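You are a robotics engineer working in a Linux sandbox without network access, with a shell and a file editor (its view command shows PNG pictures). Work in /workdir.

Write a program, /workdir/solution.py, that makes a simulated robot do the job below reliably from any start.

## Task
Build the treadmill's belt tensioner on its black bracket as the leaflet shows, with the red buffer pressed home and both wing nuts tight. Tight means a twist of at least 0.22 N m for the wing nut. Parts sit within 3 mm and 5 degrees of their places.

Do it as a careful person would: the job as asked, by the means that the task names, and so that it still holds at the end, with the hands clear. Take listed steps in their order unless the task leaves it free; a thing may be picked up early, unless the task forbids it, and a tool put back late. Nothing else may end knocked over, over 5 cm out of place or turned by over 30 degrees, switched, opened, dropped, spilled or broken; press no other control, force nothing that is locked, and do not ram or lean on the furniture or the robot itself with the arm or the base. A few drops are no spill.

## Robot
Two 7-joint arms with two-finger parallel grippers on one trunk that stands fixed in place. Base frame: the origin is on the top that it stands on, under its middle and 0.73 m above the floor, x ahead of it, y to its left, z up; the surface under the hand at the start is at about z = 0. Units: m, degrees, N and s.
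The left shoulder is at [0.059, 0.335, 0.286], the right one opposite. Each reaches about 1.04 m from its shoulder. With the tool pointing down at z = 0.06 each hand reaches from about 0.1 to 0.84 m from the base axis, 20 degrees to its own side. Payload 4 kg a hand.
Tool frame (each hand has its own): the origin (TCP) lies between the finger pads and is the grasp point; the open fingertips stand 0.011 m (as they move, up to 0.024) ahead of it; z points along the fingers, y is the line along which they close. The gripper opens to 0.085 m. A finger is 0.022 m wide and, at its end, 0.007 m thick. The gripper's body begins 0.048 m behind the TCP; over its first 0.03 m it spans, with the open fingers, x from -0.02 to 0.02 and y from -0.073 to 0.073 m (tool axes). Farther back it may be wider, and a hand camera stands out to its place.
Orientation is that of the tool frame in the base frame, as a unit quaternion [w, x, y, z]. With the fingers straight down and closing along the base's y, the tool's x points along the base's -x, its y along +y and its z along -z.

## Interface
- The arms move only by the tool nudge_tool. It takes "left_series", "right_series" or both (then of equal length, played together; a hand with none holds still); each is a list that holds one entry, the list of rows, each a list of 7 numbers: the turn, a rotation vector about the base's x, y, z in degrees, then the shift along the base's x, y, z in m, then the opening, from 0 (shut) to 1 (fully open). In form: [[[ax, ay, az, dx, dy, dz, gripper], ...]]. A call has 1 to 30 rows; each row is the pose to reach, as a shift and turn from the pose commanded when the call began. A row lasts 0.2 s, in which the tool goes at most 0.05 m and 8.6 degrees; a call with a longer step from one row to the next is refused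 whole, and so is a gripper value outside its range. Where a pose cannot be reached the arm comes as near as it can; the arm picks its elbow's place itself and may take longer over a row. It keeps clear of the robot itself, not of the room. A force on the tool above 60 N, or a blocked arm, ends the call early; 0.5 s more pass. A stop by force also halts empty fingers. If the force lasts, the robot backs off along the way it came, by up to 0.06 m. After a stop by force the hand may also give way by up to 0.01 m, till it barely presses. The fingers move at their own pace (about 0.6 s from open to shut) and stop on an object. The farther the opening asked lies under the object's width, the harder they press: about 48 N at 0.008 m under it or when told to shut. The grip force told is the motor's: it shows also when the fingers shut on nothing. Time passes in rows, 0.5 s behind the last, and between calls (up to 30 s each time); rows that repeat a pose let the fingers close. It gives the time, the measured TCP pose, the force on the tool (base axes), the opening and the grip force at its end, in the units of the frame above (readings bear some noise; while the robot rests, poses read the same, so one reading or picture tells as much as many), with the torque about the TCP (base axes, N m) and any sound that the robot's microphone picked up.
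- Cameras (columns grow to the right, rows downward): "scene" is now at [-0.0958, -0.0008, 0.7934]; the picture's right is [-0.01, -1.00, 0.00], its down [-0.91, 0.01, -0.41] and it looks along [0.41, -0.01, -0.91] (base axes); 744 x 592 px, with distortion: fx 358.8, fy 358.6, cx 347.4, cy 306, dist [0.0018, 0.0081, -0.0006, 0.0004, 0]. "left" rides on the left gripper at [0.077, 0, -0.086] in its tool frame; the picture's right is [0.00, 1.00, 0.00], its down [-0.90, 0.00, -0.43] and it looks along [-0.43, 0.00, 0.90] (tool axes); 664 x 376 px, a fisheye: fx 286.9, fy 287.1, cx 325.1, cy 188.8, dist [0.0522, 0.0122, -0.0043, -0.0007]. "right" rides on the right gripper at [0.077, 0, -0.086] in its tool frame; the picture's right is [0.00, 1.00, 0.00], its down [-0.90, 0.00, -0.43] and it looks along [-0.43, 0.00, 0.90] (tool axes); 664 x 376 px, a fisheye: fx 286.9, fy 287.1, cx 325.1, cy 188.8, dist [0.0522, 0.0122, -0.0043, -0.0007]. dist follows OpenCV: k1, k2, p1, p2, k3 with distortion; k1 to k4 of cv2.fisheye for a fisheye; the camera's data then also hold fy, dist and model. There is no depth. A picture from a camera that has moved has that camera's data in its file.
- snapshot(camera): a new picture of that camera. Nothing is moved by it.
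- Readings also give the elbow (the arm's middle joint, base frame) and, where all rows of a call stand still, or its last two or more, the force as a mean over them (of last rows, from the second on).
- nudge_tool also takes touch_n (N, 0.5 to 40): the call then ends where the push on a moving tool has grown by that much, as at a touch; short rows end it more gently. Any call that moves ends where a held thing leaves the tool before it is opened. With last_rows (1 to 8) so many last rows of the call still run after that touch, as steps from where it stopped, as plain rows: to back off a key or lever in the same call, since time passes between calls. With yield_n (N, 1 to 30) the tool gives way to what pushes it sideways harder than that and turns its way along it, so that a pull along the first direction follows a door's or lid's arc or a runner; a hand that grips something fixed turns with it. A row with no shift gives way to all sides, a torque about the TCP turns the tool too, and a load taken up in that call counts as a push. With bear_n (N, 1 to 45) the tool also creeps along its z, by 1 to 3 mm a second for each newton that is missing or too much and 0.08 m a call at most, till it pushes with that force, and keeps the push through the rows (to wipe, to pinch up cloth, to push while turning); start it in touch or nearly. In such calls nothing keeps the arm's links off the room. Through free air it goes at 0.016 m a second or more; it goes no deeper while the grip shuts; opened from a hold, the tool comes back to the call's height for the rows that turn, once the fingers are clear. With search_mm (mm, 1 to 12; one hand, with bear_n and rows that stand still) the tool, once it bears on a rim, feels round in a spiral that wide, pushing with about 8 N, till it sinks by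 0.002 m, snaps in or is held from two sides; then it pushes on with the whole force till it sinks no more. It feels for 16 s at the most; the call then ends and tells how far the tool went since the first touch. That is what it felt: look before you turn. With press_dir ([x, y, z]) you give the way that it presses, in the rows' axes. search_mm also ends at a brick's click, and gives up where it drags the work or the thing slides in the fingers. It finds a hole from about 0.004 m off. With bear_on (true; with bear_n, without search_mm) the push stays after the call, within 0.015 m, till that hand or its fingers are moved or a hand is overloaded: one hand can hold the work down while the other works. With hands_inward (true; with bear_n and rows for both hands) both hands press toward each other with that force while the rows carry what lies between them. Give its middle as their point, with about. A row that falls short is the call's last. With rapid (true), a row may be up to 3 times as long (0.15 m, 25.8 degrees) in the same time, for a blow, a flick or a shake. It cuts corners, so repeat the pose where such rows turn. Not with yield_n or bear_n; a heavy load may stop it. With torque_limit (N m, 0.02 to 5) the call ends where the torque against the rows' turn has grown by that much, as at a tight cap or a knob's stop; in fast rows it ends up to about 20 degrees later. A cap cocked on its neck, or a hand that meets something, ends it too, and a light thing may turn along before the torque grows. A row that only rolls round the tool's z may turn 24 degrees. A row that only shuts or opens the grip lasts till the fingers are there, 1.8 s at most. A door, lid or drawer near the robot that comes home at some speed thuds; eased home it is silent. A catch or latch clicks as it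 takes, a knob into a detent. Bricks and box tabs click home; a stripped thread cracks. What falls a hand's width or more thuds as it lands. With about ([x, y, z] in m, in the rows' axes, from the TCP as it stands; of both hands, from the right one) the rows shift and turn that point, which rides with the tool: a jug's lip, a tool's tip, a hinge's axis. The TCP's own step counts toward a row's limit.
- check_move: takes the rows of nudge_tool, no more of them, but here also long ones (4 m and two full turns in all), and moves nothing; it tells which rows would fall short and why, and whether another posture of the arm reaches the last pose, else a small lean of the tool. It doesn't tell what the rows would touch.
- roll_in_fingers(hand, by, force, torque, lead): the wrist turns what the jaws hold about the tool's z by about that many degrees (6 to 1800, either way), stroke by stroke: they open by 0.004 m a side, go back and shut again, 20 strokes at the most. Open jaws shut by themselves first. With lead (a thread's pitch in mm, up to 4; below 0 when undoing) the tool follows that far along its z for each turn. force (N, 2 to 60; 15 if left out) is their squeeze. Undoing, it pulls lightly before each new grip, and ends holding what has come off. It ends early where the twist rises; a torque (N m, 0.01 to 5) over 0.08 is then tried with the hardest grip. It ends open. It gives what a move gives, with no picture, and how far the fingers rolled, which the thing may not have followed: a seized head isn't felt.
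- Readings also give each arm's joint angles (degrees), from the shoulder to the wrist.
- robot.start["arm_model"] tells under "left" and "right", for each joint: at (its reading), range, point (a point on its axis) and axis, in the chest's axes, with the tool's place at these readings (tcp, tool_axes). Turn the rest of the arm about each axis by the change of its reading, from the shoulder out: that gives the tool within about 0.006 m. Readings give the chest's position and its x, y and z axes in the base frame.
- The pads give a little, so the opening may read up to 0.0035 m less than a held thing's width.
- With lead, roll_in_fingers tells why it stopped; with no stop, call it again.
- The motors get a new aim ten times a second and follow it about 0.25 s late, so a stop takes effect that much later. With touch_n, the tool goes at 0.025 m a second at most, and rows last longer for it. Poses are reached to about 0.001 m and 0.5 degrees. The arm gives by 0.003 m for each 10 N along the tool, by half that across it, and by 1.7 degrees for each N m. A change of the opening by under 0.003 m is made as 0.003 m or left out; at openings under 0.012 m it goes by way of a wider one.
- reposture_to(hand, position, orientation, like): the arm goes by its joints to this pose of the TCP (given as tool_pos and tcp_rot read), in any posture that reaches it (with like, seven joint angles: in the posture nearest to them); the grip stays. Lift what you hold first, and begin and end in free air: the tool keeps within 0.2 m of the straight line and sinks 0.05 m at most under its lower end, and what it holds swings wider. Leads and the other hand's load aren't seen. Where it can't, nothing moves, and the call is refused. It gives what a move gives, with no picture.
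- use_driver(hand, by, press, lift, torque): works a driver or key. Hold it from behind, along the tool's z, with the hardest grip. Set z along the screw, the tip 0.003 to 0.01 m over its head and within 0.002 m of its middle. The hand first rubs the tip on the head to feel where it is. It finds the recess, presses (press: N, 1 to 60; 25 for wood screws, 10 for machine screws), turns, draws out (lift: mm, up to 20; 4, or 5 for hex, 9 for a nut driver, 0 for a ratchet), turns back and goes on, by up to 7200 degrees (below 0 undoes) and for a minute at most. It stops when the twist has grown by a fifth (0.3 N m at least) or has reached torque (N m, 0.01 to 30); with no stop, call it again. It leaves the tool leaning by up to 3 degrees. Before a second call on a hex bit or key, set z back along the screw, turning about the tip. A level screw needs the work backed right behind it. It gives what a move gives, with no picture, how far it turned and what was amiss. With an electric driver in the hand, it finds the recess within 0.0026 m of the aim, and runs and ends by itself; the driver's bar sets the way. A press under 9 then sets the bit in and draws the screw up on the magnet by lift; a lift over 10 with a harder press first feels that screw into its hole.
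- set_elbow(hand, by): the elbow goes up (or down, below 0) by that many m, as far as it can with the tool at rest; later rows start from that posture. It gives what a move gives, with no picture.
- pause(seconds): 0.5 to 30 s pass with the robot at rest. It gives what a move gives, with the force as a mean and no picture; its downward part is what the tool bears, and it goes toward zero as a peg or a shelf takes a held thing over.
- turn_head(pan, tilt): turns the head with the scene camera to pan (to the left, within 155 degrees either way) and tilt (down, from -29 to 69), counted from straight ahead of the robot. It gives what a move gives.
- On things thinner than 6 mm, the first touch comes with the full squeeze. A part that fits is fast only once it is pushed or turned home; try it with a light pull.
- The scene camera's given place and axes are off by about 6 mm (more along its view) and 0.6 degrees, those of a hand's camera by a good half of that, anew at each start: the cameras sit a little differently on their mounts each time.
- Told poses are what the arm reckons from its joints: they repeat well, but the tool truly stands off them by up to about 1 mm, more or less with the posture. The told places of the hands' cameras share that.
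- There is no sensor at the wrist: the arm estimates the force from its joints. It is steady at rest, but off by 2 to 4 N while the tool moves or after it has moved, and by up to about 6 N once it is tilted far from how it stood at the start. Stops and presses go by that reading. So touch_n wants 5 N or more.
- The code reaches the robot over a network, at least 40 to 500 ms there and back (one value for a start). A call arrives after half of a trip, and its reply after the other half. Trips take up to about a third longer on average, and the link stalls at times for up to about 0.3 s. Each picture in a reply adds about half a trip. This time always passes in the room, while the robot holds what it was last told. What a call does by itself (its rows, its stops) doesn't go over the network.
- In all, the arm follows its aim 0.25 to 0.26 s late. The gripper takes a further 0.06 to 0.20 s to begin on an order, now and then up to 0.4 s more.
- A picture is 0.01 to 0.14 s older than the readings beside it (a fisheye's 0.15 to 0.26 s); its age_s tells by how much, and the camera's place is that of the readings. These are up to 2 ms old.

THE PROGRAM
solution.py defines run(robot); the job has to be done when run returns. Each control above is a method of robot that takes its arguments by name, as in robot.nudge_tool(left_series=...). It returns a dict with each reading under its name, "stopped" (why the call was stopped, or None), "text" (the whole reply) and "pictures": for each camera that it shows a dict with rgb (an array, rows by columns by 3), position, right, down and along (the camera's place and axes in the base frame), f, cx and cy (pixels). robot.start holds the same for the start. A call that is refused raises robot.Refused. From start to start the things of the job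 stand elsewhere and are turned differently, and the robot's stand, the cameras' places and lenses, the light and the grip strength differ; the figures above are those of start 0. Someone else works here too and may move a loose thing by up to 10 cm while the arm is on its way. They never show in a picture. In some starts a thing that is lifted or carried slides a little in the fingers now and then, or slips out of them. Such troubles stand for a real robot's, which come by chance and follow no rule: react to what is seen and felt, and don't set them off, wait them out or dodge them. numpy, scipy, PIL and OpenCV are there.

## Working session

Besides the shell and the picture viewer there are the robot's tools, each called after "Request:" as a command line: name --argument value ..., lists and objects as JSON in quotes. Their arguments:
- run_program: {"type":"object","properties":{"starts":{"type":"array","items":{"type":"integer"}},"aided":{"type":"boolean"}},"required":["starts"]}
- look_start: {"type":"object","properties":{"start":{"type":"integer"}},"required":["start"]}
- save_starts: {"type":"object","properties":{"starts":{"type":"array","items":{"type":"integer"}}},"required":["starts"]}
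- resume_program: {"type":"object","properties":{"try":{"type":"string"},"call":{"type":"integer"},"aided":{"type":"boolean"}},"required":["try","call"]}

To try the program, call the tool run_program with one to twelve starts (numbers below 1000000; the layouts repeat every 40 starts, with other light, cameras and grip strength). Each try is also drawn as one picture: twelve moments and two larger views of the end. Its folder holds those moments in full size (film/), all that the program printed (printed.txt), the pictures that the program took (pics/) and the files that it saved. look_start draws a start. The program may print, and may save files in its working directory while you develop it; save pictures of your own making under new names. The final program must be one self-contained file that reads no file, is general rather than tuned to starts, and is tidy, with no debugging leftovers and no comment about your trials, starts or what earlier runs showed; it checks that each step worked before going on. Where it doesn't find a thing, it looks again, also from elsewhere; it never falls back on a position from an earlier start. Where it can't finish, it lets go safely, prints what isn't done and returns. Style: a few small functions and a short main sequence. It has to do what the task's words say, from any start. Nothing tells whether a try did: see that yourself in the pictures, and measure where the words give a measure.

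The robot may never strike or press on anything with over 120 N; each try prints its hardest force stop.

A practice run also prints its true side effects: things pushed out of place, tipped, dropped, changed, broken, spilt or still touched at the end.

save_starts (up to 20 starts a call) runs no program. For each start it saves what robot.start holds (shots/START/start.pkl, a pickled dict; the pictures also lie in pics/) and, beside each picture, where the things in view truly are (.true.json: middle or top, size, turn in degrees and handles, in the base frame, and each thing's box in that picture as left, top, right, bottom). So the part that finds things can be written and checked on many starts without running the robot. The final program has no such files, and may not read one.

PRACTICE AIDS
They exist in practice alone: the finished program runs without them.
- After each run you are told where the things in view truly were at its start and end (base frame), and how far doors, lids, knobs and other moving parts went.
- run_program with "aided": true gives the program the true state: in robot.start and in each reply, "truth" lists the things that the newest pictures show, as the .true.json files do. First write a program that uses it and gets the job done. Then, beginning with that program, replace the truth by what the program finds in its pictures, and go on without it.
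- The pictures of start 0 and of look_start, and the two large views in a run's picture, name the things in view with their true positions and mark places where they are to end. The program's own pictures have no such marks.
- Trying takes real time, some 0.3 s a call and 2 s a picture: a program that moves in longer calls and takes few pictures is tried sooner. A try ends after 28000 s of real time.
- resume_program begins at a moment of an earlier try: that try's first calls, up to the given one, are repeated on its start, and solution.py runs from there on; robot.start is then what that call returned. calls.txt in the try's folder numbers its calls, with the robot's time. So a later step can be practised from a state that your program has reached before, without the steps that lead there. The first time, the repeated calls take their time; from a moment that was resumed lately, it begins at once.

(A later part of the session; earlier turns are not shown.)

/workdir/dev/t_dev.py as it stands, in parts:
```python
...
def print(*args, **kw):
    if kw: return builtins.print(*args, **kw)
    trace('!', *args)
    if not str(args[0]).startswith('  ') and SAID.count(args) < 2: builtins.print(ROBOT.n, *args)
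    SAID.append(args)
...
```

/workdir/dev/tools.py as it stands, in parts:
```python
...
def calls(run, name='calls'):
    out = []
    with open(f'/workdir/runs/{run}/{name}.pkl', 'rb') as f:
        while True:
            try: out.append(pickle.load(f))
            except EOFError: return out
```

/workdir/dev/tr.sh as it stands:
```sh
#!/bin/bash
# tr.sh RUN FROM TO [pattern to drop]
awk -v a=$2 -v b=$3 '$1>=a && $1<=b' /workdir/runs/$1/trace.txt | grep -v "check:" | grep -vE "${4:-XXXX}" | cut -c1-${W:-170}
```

View /tmp/s.png

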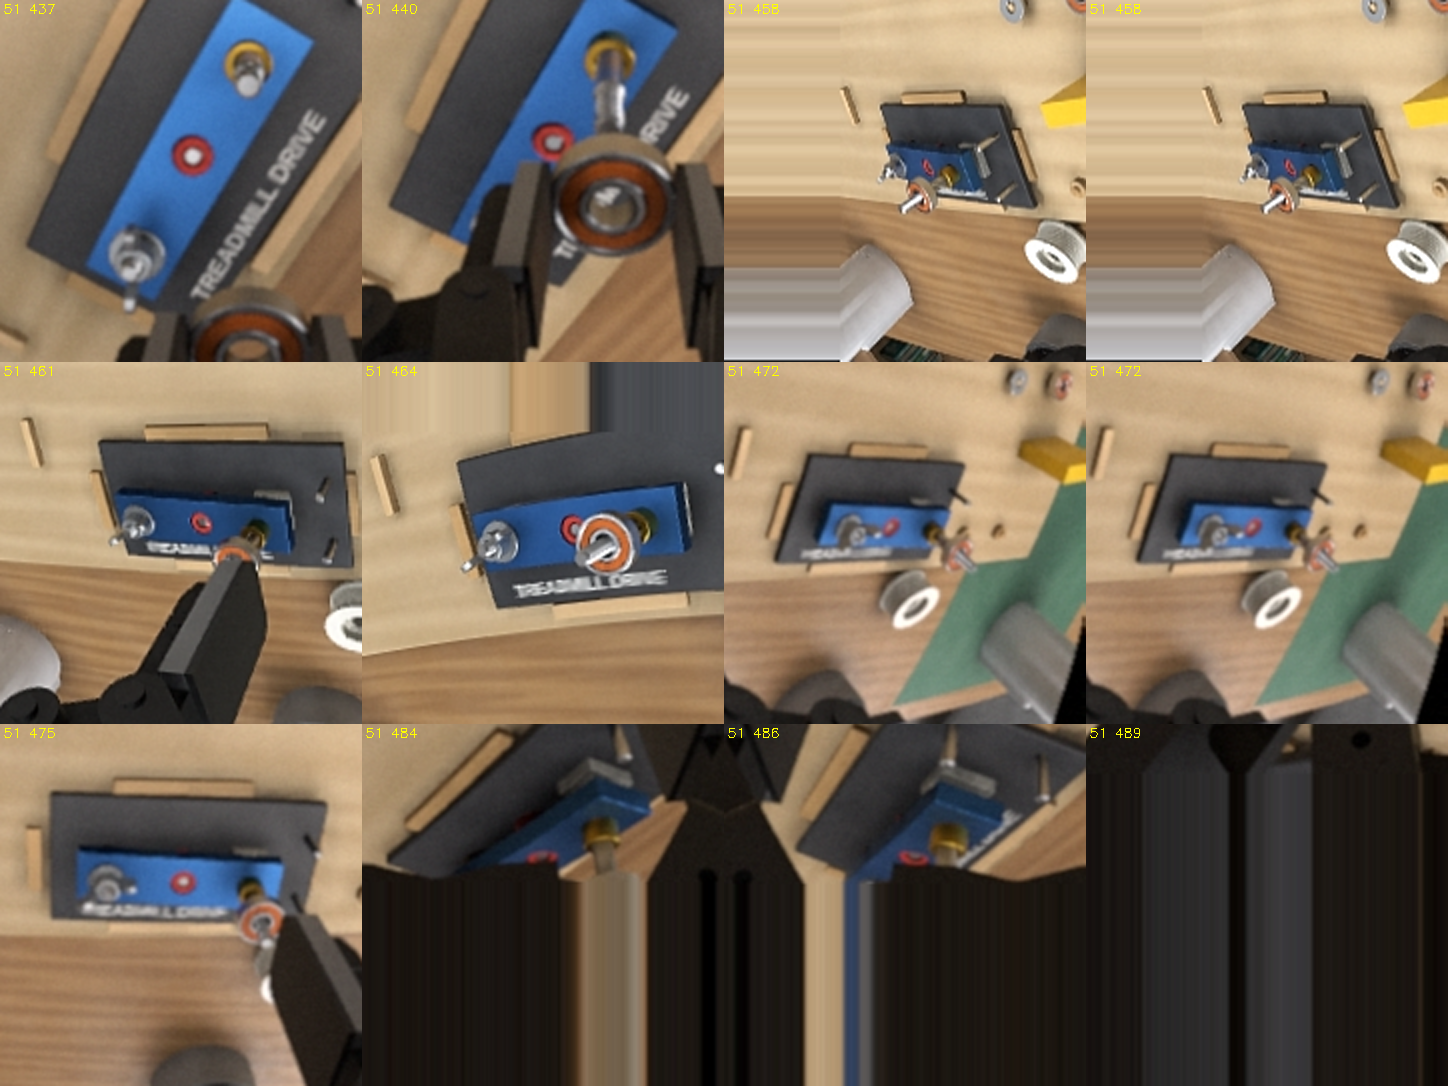

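```bash
cd /workdir && W=150 dev/tr.sh 019_start75 185 268 "opened|STOP" | cut -c1-150; W=150 dev/tr.sh 019_start75 560 700 "opened|STOP" | tail -n 24
```

```text
185 328s plan left 24.00 16 lean 0.00 then 0.01 <250.3,106.0,49.4 -0.0,-0.0,135.0>
186 328s before grip 0.0,0.2,-0.0 0.67
188 332s down -0.7,-0.2,-0.5 -0.6,0.3,1.7
189 334s grip 16.00 -0.4,-0.2,2.4 True -0.7,-0.2,-0.3
196 342s held nut <-0.8,-0.0,-0.1 -0.4,0.1,-2.7> 0.74 <0.8,-0.3,-2.3 -0.9,-0.9,-3.7> 0.79
196 342s base <-0.2,0.0,-0.1 0.0,0.0,0.2> 0.70
198 347s peck 0.0,0.0 -0.1,-0.4,0.7 -0.2,0.2,1.5 16.00
203 352s nut <-0.1,-0.8,6.9 0.1,0.0,45.5> 0.82
207 360s stroke 84.58 95.42 16.00 -0.7,-0.4,4.5 0.2,0.0,0.0 -0.2,-0.1,6.8 6.90 None
211 374s stroke -0.00 180.00 16.00 0.4,-1.4,3.3 0.3,0.1,0.0 -0.2,-0.3,6.3 6.57 None
215 388s stroke -0.00 180.00 16.00 -1.7,-0.2,3.2 0.1,-0.2,-0.0 -0.4,-0.1,5.6 5.94 None
219 402s stroke -0.00 180.00 16.00 -1.1,0.7,4.6 0.0,-0.3,0.1 -0.5,-0.1,5.0 5.32 None
223 416s stroke -0.00 180.00 16.00 -0.4,0.1,3.5 0.1,0.1,0.0 -0.6,-0.1,4.3 4.69 None
227 430s stroke -0.00 180.00 16.00 -0.4,-0.2,3.5 0.1,0.1,0.1 -0.8,-0.4,3.8 4.07 None
231 444s stroke -0.00 180.00 16.00 -2.8,-3.6,1.3 0.4,-0.1,0.1 -0.8,-0.5,3.3 3.44 None
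235 458s stroke -0.00 180.00 16.00 -1.6,-1.6,5.2 0.3,-0.1,0.0 -0.5,0.0,2.7 2.82 None
239 471s stroke -0.00 180.00 16.00 0.3,0.4,0.3 -0.1,0.1,0.1 -0.5,-0.3,1.7 2.19 None
243 485s stroke -0.00 180.00 16.00 -0.9,0.0,3.2 0.1,-0.0,-0.1 -0.8,-0.2,1.1 1.57 None
247 499s stroke -0.00 180.00 16.00 -1.8,-0.5,0.6 0.1,-0.2,0.1 -0.8,-0.1,0.1 0.94 None
251 515s stroke -0.00 180.00 16.00 0.8,-0.8,0.7 0.2,0.1,0.0 -0.5,-0.1,0.2 0.32 None
255 528s stroke -0.00 128.19 14.80 -0.5,0.0,-0.6 -0.0,0.1,-0.1 -0.6,-0.2,-0.3 -0.31 stopped in row 17 (left hand): the torque grew by the amount
258 533s stroke 128.19 3.24 14.80 -1.7,-2.7,1.7 0.2,-0.2,-0.3 -0.6,-0.4,-0.5 -0.75 stopped in row 3 (left hand): the torque grew by the amount 
263 539s nut <-0.2,-0.6,-0.1 0.1,0.1,18.9> 0.76
263 539s FITTED nut
263 539s fetch spacer
268 546s inspect left spacer <221.4,-104.2,17.0 -0.0,-0.0,-3.9> <220.6,-104.3,17.0 -0.0,-0.0,-53.7> 0.76
593 1087s stroke 0.00 180.00 16.00 -2.4,-1.0,4.0 0.0,-0.3,-0.1 -0.5,-0.6,4.8 4.52 None
597 1105s stroke 0.00 180.00 16.00 -2.1,-0.8,3.9 0.0,-0.2,-0.2 -0.1,-0.6,3.9 3.90 None
601 1119s stroke 0.00 180.00 16.00 -2.0,0.2,4.4 -0.1,-0.3,-0.1 -0.5,-0.7,3.3 3.27 None
605 1133s stroke 0.00 180.00 16.00 -2.2,-0.8,4.7 -0.1,-0.3,-0.2 -0.7,-0.4,2.9 2.65 None
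609 1146s stroke 0.00 180.00 16.00 -2.6,1.7,4.3 -0.0,-0.2,-0.1 -0.7,-0.1,1.8 2.02 None
613 1161s stroke 0.00 180.00 16.00 -1.0,-0.8,3.1 0.0,-0.1,0.0 -0.2,-0.3,1.9 1.40 None
617 1176s stroke 0.00 180.00 16.00 -1.3,-0.3,4.2 -0.3,-0.3,-0.1 -0.5,-0.6,0.9 0.77 None
621 1189s stroke 0.00 119.15 15.10 -0.9,0.7,1.8 0.1,-0.2,-0.0 -1.0,-0.2,0.8 0.15 stopped in row 16 (right hand): the torque grew by the amoun
624 1193s stroke 119.15 0.98 14.80 -0.6,0.7,1.1 -0.1,-0.1,0.1 -1.6,-0.7,0.5 -0.27 stopped in row 2 (right hand): the torque grew by the amount
629 1199s nut <-1.0,-1.3,5.1 -0.0,-0.1,148.6> 0.69
633 1207s stroke 93.92 24.87 14.80 -3.2,0.8,2.3 -0.2,-0.2,-0.1 -0.4,-0.4,5.2 5.09 stopped in row 5 (right hand): the torque grew by the amount
636 1211s stroke 118.78 1.56 15.10 -3.1,-2.4,2.0 0.1,-0.4,0.5 -1.6,-0.4,4.9 5.01 stopped in row 2 (right hand): the torque grew by the amount
641 1218s nut <-0.9,-1.4,4.2 -0.0,-0.0,148.3> 0.68
645 1225s stroke 94.21 25.30 15.10 -2.0,0.0,1.5 -0.4,-0.3,0.1 -0.5,-0.5,4.6 4.21 stopped in row 5 (right hand): the torque grew by the amount
648 1229s stroke 119.51 1.31 15.10 -2.4,-0.9,0.7 -0.1,-0.2,0.3 -1.5,-0.4,4.4 4.12 stopped in row 2 (right hand): the torque grew by the amount
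653 1235s nut <-0.8,-1.1,4.4 0.0,-0.0,148.6> 0.68
657 1243s stroke 93.93 24.52 14.80 -0.4,0.9,1.0 0.0,-0.0,-0.1 -0.1,0.1,4.6 4.41 stopped in row 5 (right hand): the torque grew by the amount
660 1247s stroke 118.45 0.94 14.80 -0.9,-0.3,0.5 -0.0,-0.2,0.3 -1.4,-0.5,4.5 4.33 stopped in row 2 (right hand): the torque grew by the amount
663 1251s ! nut: the wing nut does not get tight
663 1251s fetch nut
668 1257s inspect right nut <247.9,13.1,84.9 -0.0,-0.0,57.6> <257.3,24.7,82.2 78.4,-41.2,-5.2> 0.52
668 1257s ! nut: the nut is no longer where it was
694 1296s survey <251.4,105.3,17.0 0.0,-0.0,-89.9> guide [ 337. -186.   40.] nut [219.  43.  26.]
694 1296s fetch nut
```

```bash
cd /workdir && cat > dev/e22.py <<'E'
from tools import *
for run in sys.argv[1:]:
    C=calls(run); last=None
    for n,(name,a,r) in enumerate(C):
        if isinstance(r,dict) and r.get('truth'):
            s={t['name']:(tuple(np.round(1000*np.array(t['centre'])).astype(int).tolist()),t.get('yaw'),t.get('tilt')) for t in r['truth'] if 'bracket' in t['name'] or t['name']=='swing arm'}
            if len(s)==2 and s!=last: print(run[-2:],n,*s.values()); last=s
E
dev/py e22.py 019_start75 019_start42 019_start51 | cut -c1-120; ls runs/019_start75; cat runs/019_start75/printed.txt | tail -5
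```

```text
75 9 ((300, 357, 46), 176.0, 0) ((250, 50, 35), -90.0, 0)
75 94 ((300, 358, 46), 176.0, 0) ((250, 50, 35), -90.0, 0)
75 95 ((301, 358, 46), 176.0, 0) ((250, 50, 35), -90.0, 0)
75 110 ((300, 357, 46), 176.0, 0) ((250, 50, 35), -90.0, 0)
75 111 ((301, 358, 71), 176.0, 0) ((250, 50, 35), -90.0, 0)
75 113 ((250, 7, 147), -90.0, 0) ((250, 50, 35), -90.0, 0)
75 114 ((250, 8, 147), -90.0, 0) ((250, 50, 35), -90.0, 0)
75 115 ((250, 8, 148), -90.0, 0) ((250, 50, 35), -90.0, 0)
75 116 ((250, 58, 123), -90.0, 0) ((250, 50, 35), -90.0, 0)
75 118 ((249, 58, 102), -90.0, 0) ((250, 50, 35), -90.0, 0)
75 119 ((249, 59, 76), -90.0, 0) ((250, 50, 35), -90.0, 0)
75 120 ((250, 58, 78), -90.0, 0) ((250, 50, 35), -90.0, 0)
75 121 ((250, 58, 72), -90.0, 0) ((250, 50, 35), -90.0, 0)
75 122 ((250, 58, 67), -90.0, 0) ((250, 50, 35), -90.0, 0)
75 123 ((250, 58, 64), -90.0, 1) ((250, 50, 35), -90.0, 0)
75 124 ((250, 57, 63), -90.0, 1) ((250, 50, 35), -90.0, 0)
75 128 ((251, 57, 63), -90.0, 1) ((250, 50, 35), -90.0, 0)
75 129 ((250, 57, 62), -90.0, 0) ((250, 50, 35), -90.0, 0)
75 152 ((251, 57, 62), -90.0, 0) ((250, 50, 35), -90.0, 0)
75 153 ((250, 57, 62), -90.0, 0) ((250, 50, 35), -90.0, 0)
75 170 ((251, 57, 62), -90.0, 0) ((250, 50, 35), -90.0, 0)
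75 198 ((250, 57, 62), -90.0, 0) ((250, 50, 35), -90.0, 0)
75 206 ((250, 58, 62), -90.0, 0) ((250, 50, 35), -90.0, 0)
75 314 ((250, 59, 63), -90.0, 1) ((250, 51, 35), -90.0, 0)
75 315 ((250, 58, 62), -90.0, 0) ((250, 51, 35), -90.0, 0)
75 316 ((250, 59, 63), -91.0, 1) ((250, 51, 35), -90.0, 0)
75 317 ((249, 58, 62), -91.0, 0) ((250, 51, 35), -90.0, 0)
75 318 ((249, 59, 63), -91.0, 1) ((250, 51, 35), -90.0, 0)
75 319 ((249, 58, 62), -91.0, 0) ((250, 51, 35), -90.0, 0)
75 321 ((249, 58, 62), -91.0, 0) ((250, 50, 35), -90.0, 0)
75 400 ((250, 58, 62), -91.0, 0) ((250, 50, 35), -90.0, 0)
75 401 ((250, 58, 62), -90.0, 0) ((250, 50, 35), -90.0, 0)
75 403 ((250, 58, 62), -90.0, 0) ((250, 51, 35), -90.0, 0)
75 407 ((250, 58, 62), -91.0, 0) ((250, 51, 35), -90.0, 0)
75 408 ((249, 58, 62), -91.0, 0) ((250, 51, 35), -90.0, 0)
75 423 ((250, 58, 62), -91.0, 0) ((250, 51, 35), -90.0, 0)
75 426 ((249, 59, 62), -91.0, 1) ((250, 51, 35), -90.0, 0)
75 432 ((249, 59, 62), -91.0, 0) ((250, 51, 35), -90.0, 0)
75 439 ((249, 59, 62), -92.0, 0) ((250, 51, 35), -90.0, 0)
75 445 ((249, 59, 62), -91.0, 0) ((250, 51, 35), -90.0, 0)
75 448 ((250, 59, 62), -91.0, 0) ((250, 51, 35), -90.0, 0)
75 451 ((249, 59, 62), -91.0, 1) ((250, 51, 35), -90.0, 0)
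75 452 ((249, 59, 62), -91.0, 0) ((250, 51, 35), -90.0, 0)
75 572 ((250, 59, 62), -91.0, 0) ((250, 51, 35), -90.0, 0)
75 573 ((249, 59, 62), -91.0, 0) ((250, 51, 35), -90.0, 0)
75 609 ((250, 59, 62), -91.0, 0) ((250, 51, 35), -90.0, 0)
75 616 ((249, 59, 62), -91.0, 0) ((250, 51, 35), -90.0, 0)
75 617 ((250, 59, 62), -91.0, 0) ((250, 51, 35), -90.0, 0)
75 621 ((249, 59, 62), -92.0, 0) ((250, 51, 35), -90.0, 0)
75 624 ((249, 59, 62), -93.0, 0) ((250, 51, 35), -91.0, 0)
75 632 ((250, 59, 62), -93.0, 0) ((250, 51, 35), -91.0, 0)
75 636 ((249, 59, 62), -93.0, 0) ((250, 51, 35), -91.0, 0)
75 644 ((250, 59, 62), -93.0, 0) ((250, 51, 35), -91.0, 0)
75 656 ((250, 59, 62), -93.0, 1) ((250, 51, 35), -91.0, 0)
75 660 ((250, 59, 62), -93.0, 0) ((250, 51, 35), -91.0, 0)
42 2 ((302, 349, 46), -144.0, 0) ((250, 50, 35), -90.0, 0)
42 120 ((302, 349, 46), -145.0, 0) ((250, 50, 35), -90.0, 0)
42 121 ((302, 349, 71), -145.0, 0) ((250, 50, 35), -90.0, 0)
42 123 ((249, 7, 148), -91.0, 0) ((250, 50, 35), -90.0, 0)
42 124 ((250, 7, 148), -91.0, 0) ((250, 50, 35), -90.0, 0)
42 126 ((249, 58, 122), -91.0, 0) ((250, 50, 35), -90.0, 0)
42 128 ((250, 58, 101), -90.0, 1) ((250, 50, 35), -90.0, 0)
42 129 ((250, 59, 75), -90.0, 1) ((250, 50, 35), -90.0, 0)
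42 130 ((250, 58, 78), -90.0, 1) ((250, 50, 35), -90.0, 0)
42 131 ((251, 58, 75), -90.0, 1) ((250, 50, 35), -90.0, 0)
42 132 ((250, 59, 78), -90.0, 1) ((250, 50, 35), -90.0, 0)
42 133 ((251, 60, 77), -90.0, 1) ((250, 50, 35), -90.0, 0)
42 134 ((250, 59, 80), -90.0, 1) ((250, 50, 35), -90.0, 0)
42 135 ((250, 60, 77), -90.0, 1) ((250, 50, 35), -90.0, 0)
42 136 ((249, 59, 79), -90.0, 1) ((250, 50, 35), -90.0, 0)
42 137 ((249, 59, 73), -90.0, 1) ((250, 50, 35), -90.0, 0)
42 138 ((250, 58, 68), -90.0, 2) ((250, 50, 35), -90.0, 0)
42 139 ((250, 58, 64), -90.0, 2) ((250, 50, 35), -90.0, 0)
42 140 ((250, 56, 63), -90.0, 1) ((250, 50, 35), -90.0, 0)
42 144 ((250, 57, 62), -90.0, 1) ((250, 50, 35), -90.0, 0)
42 145 ((251, 57, 62), -90.0, 0) ((250, 50, 35), -90.0, 0)
42 239 ((250, 57, 62), -90.0, 0) ((250, 50, 35), -90.0, 0)
42 241 ((251, 57, 62), -90.0, 0) ((250, 50, 35), -90.0, 0)
42 243 ((250, 57, 62), -90.0, 0) ((250, 50, 35), -90.0, 0)
42 280 ((251, 57, 62), -90.0, 0) ((250, 50, 35), -90.0, 0)
42 318 ((251, 56, 62), -90.0, 0) ((250, 50, 35), -90.0, 0)
42 340 ((251, 57, 62), -90.0, 0) ((250, 50, 35), -90.0, 0)
42 372 ((250, 57, 62), -90.0, 0) ((250, 50, 35), -90.0, 0)
42 381 ((251, 57, 62), -90.0, 0) ((250, 50, 35), -90.0, 0)
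42 383 ((251, 57, 62), -89.0, 0) ((250, 50, 35), -90.0, 0)
42 456 ((251, 56, 62), -89.0, 0) ((250, 50, 35), -90.0, 0)
42 476 ((251, 56, 62), -89.0, 0) ((250, 49, 35), -90.0, 0)
42 513 ((251, 57, 62), -92.0, 1) ((251, 50, 35), -91.0, 0)
42 516 ((250, 57, 62), -93.0, 0) ((251, 50, 35), -91.0, 0)
42 524 ((252, 57, 62), -91.0, 1) ((251, 50, 35), -91.0, 0)
42 528 ((251, 57, 62), -92.0, 1) ((251, 50, 35), -91.0, 0)
42 536 ((252, 57, 62), -91.0, 1) ((251, 50, 35), -91.0, 0)
42 540 ((251, 57, 62), -92.0, 1) ((251, 50, 35), -91.0, 0)
42 548 ((252, 57, 62), -91.0, 1) ((251, 50, 35), -91.0, 0)
42 552 ((251, 57, 62), -92.0, 1) ((251, 50, 35), -91.0, 0)
42 567 ((250, 53, 74), -92.0, 10) ((251, 40, 43), -90.0, 5)
42 568 ((251, 53, 74), -92.0, 10) ((251, 40, 43), -90.0, 5)
42 569 ((236, 49, 68), -90.0, 4) ((234, 42, 40), -89.0, 4)
51 0 ((300, 262, 54), -90.0, 0) ((250, 50, 35), -90.0, 0)
51 143 ((300, 263, 54), -90.0, 0) ((250, 50, 35), -90.0, 0)
51 163 ((299, 262, 79), -90.0, 0) ((250, 50, 35), -90.0, 0)
51 165 ((250, 9, 148), -90.0, 0) ((250, 50, 35), -90.0, 0)
51 168 ((250, 58, 123), -90.0, 0) ((250, 50, 35), -90.0, 0)
51 170 ((250, 59, 102), -90.0, 0) ((250, 50, 35), -90.0, 0)
51 171 ((249, 58, 77), -90.0, 0) ((250, 50, 35), -90.0, 0)
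51 172 ((250, 59, 80), -90.0, 0) ((250, 50, 35), -90.0, 0)
51 173 ((251, 59, 77), -90.0, 0) ((250, 50, 35), -90.0, 0)
51 174 ((250, 59, 79), -90.0, 0) ((250, 50, 35), -90.0, 0)
51 175 ((250, 60, 77), -90.0, 1) ((250, 50, 35), -90.0, 0)
51 176 ((249, 60, 79), -90.0, 0) ((250, 50, 35), -90.0, 0)
51 177 ((249, 60, 77), -90.0, 1) ((250, 50, 35), -90.0, 0)
51 178 ((249, 59, 80), -90.0, 1) ((250, 50, 35), -90.0, 0)
51 179 ((248, 59, 77), -90.0, 1) ((250, 50, 35), -90.0, 0)
51 180 ((249, 59, 80), -90.0, 1) ((250, 50, 35), -90.0, 0)
51 181 ((249, 58, 74), -90.0, 1) ((250, 50, 35), -90.0, 0)
51 182 ((250, 59, 71), -90.0, 1) ((250, 50, 35), -90.0, 0)
51 183 ((250, 58, 68), -90.0, 0) ((250, 50, 35), -90.0, 0)
51 184 ((250, 56, 66), -90.0, 4) ((250, 50, 35), -90.0, 0)
51 188 ((250, 57, 66), -90.0, 2) ((250, 50, 35), -90.0, 0)
51 190 ((250, 59, 62), -90.0, 0) ((250, 51, 35), -90.0, 0)
51 325 ((251, 59, 62), -90.0, 0) ((250, 51, 35), -90.0, 0)
51 333 ((251, 59, 62), -90.0, 0) ((251, 51, 35), -90.0, 0)
51 365 ((251, 60, 62), -90.0, 0) ((251, 51, 35), -90.0, 0)
51 370 ((251, 60, 62), -90.0, 0) ((251, 52, 35), -90.0, 0)
51 374 ((252, 60, 62), -90.0, 0) ((251, 52, 35), -90.0, 0)
51 412 ((251, 60, 62), -90.0, 0) ((251, 52, 35), -90.0, 0)
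51 413 ((252, 60, 62), -90.0, 0) ((251, 52, 35), -90.0, 0)
51 442 ((251, 60, 62), -90.0, 0) ((251, 52, 35), -90.0, 0)
51 444 ((251, 59, 62), -90.0, 0) ((251, 52, 35), -90.0, 0)
51 445 ((251, 60, 62), -90.0, 0) ((251, 52, 35), -90.0, 0)
51 449 ((251, 59, 62), -90.0, 0) ((251, 52, 35), -90.0, 0)
51 450 ((251, 59, 62), -90.0, 0) ((251, 51, 35), -90.0, 0)
51 452 ((251, 60, 72), -91.0, 8) ((251, 48, 41), -91.0, 4)
51 453 ((251, 57, 69), -91.0, 6) ((251, 46, 38), -90.0, 2)
51 460 ((251, 57, 68), -90.0, 6) ((251, 46, 38), -90.0, 2)
51 495 ((251, 57, 68), -90.0, 5) ((251, 46, 38), -90.0, 2)
51 500 ((251, 57, 68), -91.0, 5) ((251, 46, 38), -90.0, 2)
51 501 ((251, 55, 66), -91.0, 3) ((251, 46, 38), -90.0, 2)
51 502 ((250, 56, 66), -91.0, 3) ((251, 46, 38), -90.0, 2)
51 503 ((250, 55, 65), -91.0, 2) ((251, 46, 38), -90.0, 2)
51 513 ((251, 55, 65), -91.0, 2) ((251, 46, 38), -90.0, 2)
51 521 ((251, 55, 65), -91.0, 2) ((251, 47, 38), -90.0, 2)
51 526 ((250, 55, 65), -91.0, 2) ((251, 47, 38), -90.0, 2)
51 529 ((251, 55, 65), -91.0, 2) ((251, 47, 38), -90.0, 2)
51 546 ((251, 55, 65), -91.0, 1) ((251, 47, 38), -90.0, 2)
51 558 ((251, 55, 65), -91.0, 1) ((251, 46, 38), -90.0, 2)
51 570 ((250, 55, 65), -91.0, 2) ((251, 46, 38), -90.0, 2)
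51 582 ((251, 55, 65), -91.0, 1) ((251, 46, 38), -90.0, 2)
51 615 ((250, 55, 65), -91.0, 1) ((251, 46, 38), -90.0, 2)
51 618 ((250, 54, 65), -91.0, 1) ((251, 46, 38), -90.0, 2)
51 619 ((250, 54, 65), -91.0, 1) ((251, 46, 38), -91.0, 2)
51 622 ((250, 54, 65), -91.0, 2) ((251, 46, 38), -91.0, 2)
51 623 ((250, 54, 65), -91.0, 1) ((251, 46, 38), -91.0, 2)
51 627 ((251, 54, 65), -91.0, 1) ((251, 46, 38), -91.0, 2)
51 657 ((251, 54, 65), -91.0, 1) ((251, 46, 38), -90.0, 2)
51 679 ((250, 54, 65), -91.0, 1) ((251, 46, 38), -90.0, 2)
51 681 ((251, 54, 65), -91.0, 1) ((251, 46, 38), -90.0, 2)
51 682 ((250, 54, 65), -91.0, 1) ((251, 46, 38), -90.0, 2)
51 688 ((251, 54, 65), -91.0, 1) ((251, 46, 38), -90.0, 2)
51 691 ((251, 54, 65), -91.0, 2) ((251, 46, 38), -90.0, 2)
51 708 ((251, 54, 65), -91.0, 1) ((251, 46, 38), -90.0, 2)
51 711 ((251, 54, 65), -91.0, 2) ((251, 46, 38), -90.0, 2)
51 712 ((251, 54, 65), -91.0, 1) ((251, 46, 38), -90.0, 2)
51 713 ((251, 54, 65), -91.0, 2) ((251, 46, 38), -90.0, 2)
51 732 ((251, 54, 65), -91.0, 2) ((251, 45, 38), -90.0, 2)
51 737 ((251, 54, 65), -90.0, 2) ((251, 45, 38), -90.0, 2)
51 759 ((252, 54, 65), -90.0, 2) ((251, 45, 38), -90.0, 2)
51 768 ((251, 54, 65), -90.0, 2) ((251, 45, 38), -90.0, 2)
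51 873 ((251, 54, 65), -90.0, 2) ((251, 46, 38), -90.0, 2)
51 879 ((251, 54, 65), -91.0, 2) ((251, 46, 38), -90.0, 2)
51 887 ((251, 54, 65), -90.0, 2) ((251, 46, 38), -90.0, 2)
calls.pkl
calls.txt
film
film.png
pics
printed.txt
solution.py
trace.pkl
trace.txt
668 nut: the nut is no longer where it was
701 nut: the nut is no longer where it was
727 nut: no nut is to be seen
755 nut: no nut is to be seen
848 Not done: nut, guide
```

```bash
cd /workdir && cp -r src bak/src_ctx6a && cat dev/sub.py dev/smoke.py dev/e4.py
```

```text
def sub(f, a, b):
    f = '/workdir/src/' + f + '.py'
    s = open(f).read(); assert s.count(a) == 1, (f, s.count(a), a); open(f, 'w').write(s.replace(a, b))
def cut(f, a, b, new):
    """Replaces from the start of a up to (not including) b."""
    f = '/workdir/src/' + f + '.py'
    s = open(f).read(); assert s.count(a) == 1, (f, s.count(a), a); i = s.index(a); j = s.index(b, i + 1) if b else len(s)
    open(f, 'w').write(s[:i] + new + s[j:])
"""Runs solution.py against a crude stand-in robot with vision stubbed out, to catch slips in the code."""
import sys, os, pickle, numpy as np
sys.path.insert(0, '/workdir/dev'); os.makedirs('/tmp/smoke', exist_ok=True); os.chdir('/tmp/smoke')
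from tools import calls, Rotation
import e5
S = {'__name__': 'solution'}; exec(compile(open('/workdir/solution.py').read(), 'solution.py', 'exec'), S)
pose, inv = S['pose'], np.linalg.inv
run = '014_start' + (sys.argv[1] if len(sys.argv) > 1 else '63'); ref = e5.setup(run); C = calls(run)
pic = next(c[2]['pictures']['right'] for c in C if c[0] == 'snapshot' and c[1]['camera'] == 'right')
class Fake:
    class Refused(Exception): pass
    def __init__(self):
        self.start = C[0][2]; self.r = dict(self.start); self.strokes = 0
        self.T = {h: pose(np.multiply(self.r[h + '_tool_pos'], 1000), Rotation.from_quat(np.roll(self.r[h + '_tcp_rot'], -1)).as_rotvec(degrees=True)) for h in ('left', 'right')}
    def reply(self, stopped=None):
        for h, T in self.T.items():
            self.r[h + '_tool_pos'] = T[:3, 3] / 1000; self.r[h + '_tcp_rot'] = np.roll(Rotation.from_matrix(T[:3, :3]).as_quat(), 1)
        return dict(self.r, stopped=stopped, text='', heard='snap')
    def nudge_tool(self, touch_n=None, torque_limit=None, **series):
        (key, (rows,)), = series.items(); h = key[:-7]; rows = np.array(rows); assert 1 <= len(rows) <= 30 and (0 <= rows[:, 6]).all() and (rows[:, 6] <= 1).all()
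        full = np.vstack([np.zeros(7), rows]); assert np.linalg.norm(np.diff(full[:, 3:6], axis=0), axis=1).max() <= .05
        R = Rotation.from_rotvec(full[:, :3], degrees=True); assert np.degrees((R[1:] * R[:-1].inv()).magnitude()).max() <= 8.6
        row, stopped, o = rows[-1], None, rows[-1][6] * 85.3
        if torque_limit:
            self.strokes += 1
            if self.strokes % 5 in (4, 0): row, stopped = rows[0], 'torque'
        if touch_n and sys._getframe(1).f_code.co_name != 'x' and any(f.name.startswith('press') for f in __import__('traceback').extract_stack()): row = row + [0, 0, 0, 0, 0, (2 + touch_n / 2) / 1000, 0]; stopped = 'line'
        self.T[h] = S['placed'](pose(turn=row[:3]) @ self.T[h], self.T[h][:3, 3] + 1000 * row[3:6])
        was = 1000 * self.r[h + '_finger_gap']
        if o < was - 9.5 or o > was: self.r[h + '_finger_gap'] = (16 if o == 0 and was > 40 else o + 6 if o < was and any(f.name == 'grip' for f in __import__('traceback').extract_stack()) else o) / 1000; self.r[h + '_finger_force'] = 30 * (o < was)
        return self.reply(stopped)
    def check_move(self, **k): return {'text': ''}
    def reposture_to(self, hand, position, orientation, like):
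        self.T[hand] = pose(np.multiply(position, 1000), Rotation.from_quat(np.roll(orientation, -1)).as_rotvec(degrees=True)); return self.reply()
    def snapshot(self, camera):
        M = self.T[camera] @ S['MOUNT']
        return dict(self.reply(), pictures={camera: dict(pic, position=M[:3, 3] / 1000, right=M[:3, 0], down=M[:3, 1], along=M[:3, 2])})
real = dict(S); Job = S['Job']; JOB = []
init = Job.__init__
def remember(self, robot): init(self, robot); JOB.append(self)
Job.__init__ = remember
def refine(shape, start, views, *a, **k): real['refine'](shape, start, views, *a[:1], widths=(2,)); return start
S['refine'] = refine; S['agreement'] = lambda *a: (real['agreement'](*a), 0.8)[1]; S['find_mount'] = lambda v: S['MOUNT'].copy()
S['scan'] = lambda shape, guesses, *a, **k: (S['lifted'](guesses[0], -5), 0.7)
def fit_lying(kind, middle, views, **k):
    T = min((p for p in JOB[0].loose if p.kind == kind), key=lambda p: np.linalg.norm(p.middle - middle)).pose
    return (pose((*T[:2, 3], 9), S['swing'](T[:3, 2], S['UP'])) @ S['placed'](T, (0, 0, 0)) if kind in ('nut', 'spacer') and .8 < T[2, 2] < .92 else T), 0.8
S['fit_lying'] = fit_lying; S['shows_holes'] = lambda T, v: 0
S['Overview'].find_board = lambda self: ref.board; S['Overview'].keep_to = lambda self, b: None
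S['Overview'].find_parts = lambda self, *a: JOB[0].loose or [S['Part'](p.kind, p.pose) for p in ref.loose]
S['run'](Fake()); print('fitted', len(JOB[0].fitted) - 1)
if os.path.exists('trace.txt'): os.system('grep -A30 Traceback trace.txt | tail -8')
from e5 import *
for run in RUNS[int(sys.argv[1])::int(sys.argv[2])]:
    job=setup(run); s=run[9:]; t0=time.time(); fav=job.hands[1]
    for step in STEPS:
        part=min((p for p in job.loose if p.kind==step.kind),key=lambda p:norm(p.middle-job.seat(step)[:3,3]))
        s+=' | '+step.kind[:3]
        for _ in range(4):
            for cost,hand,hold,goal in job.plans(part,step,fav):
                tool=part.pose@inv(hold.grip); hand.opening=hand.gap=min(hold.width+PLAY,OPEN)
                if next(hand.routes(tool,goal@inv(hold.grip),job.relief(but=part)),None) and next(hand.routes(hand.rest,tool,job.relief()),None): break
            else: s+=' NONE'; break
            fav=hand; seat=norm((goal-job.seat(step))[:2,3])<1
            s+=f" {hand.name[0].upper()}{cost:.0f}"+(f":{lean_of(tool):.0f}>{lean_of(goal@inv(hold.grip)):.0f}" if max(lean_of(tool),lean_of(goal@inv(hold.grip)))>1 else '')+('' if seat else 'b')+(f'^{(goal-job.seat(step))[2,3]:.0f}' if seat and step.kind!='nut' and (goal-job.seat(step))[2,3]>1 else '')
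            if not seat and goal[2,2]>.7:
                if goal[2,2]<.99: s+=f't{angle_between(goal[:3,2],UP):.0f}'
                goal=pose((*goal[:2,3],9),swing(goal[:3,2],UP))@placed(goal,(0,0,0))
            part.pose=tidied(part.kind,goal,[]) if part.kind!='guide' else goal
            if seat: break
        part.pose=job.seat(step); job.loose.remove(part); job.fitted.append(part)
    print(s,f'{time.time()-t0:.0f}s',flush=True)
```

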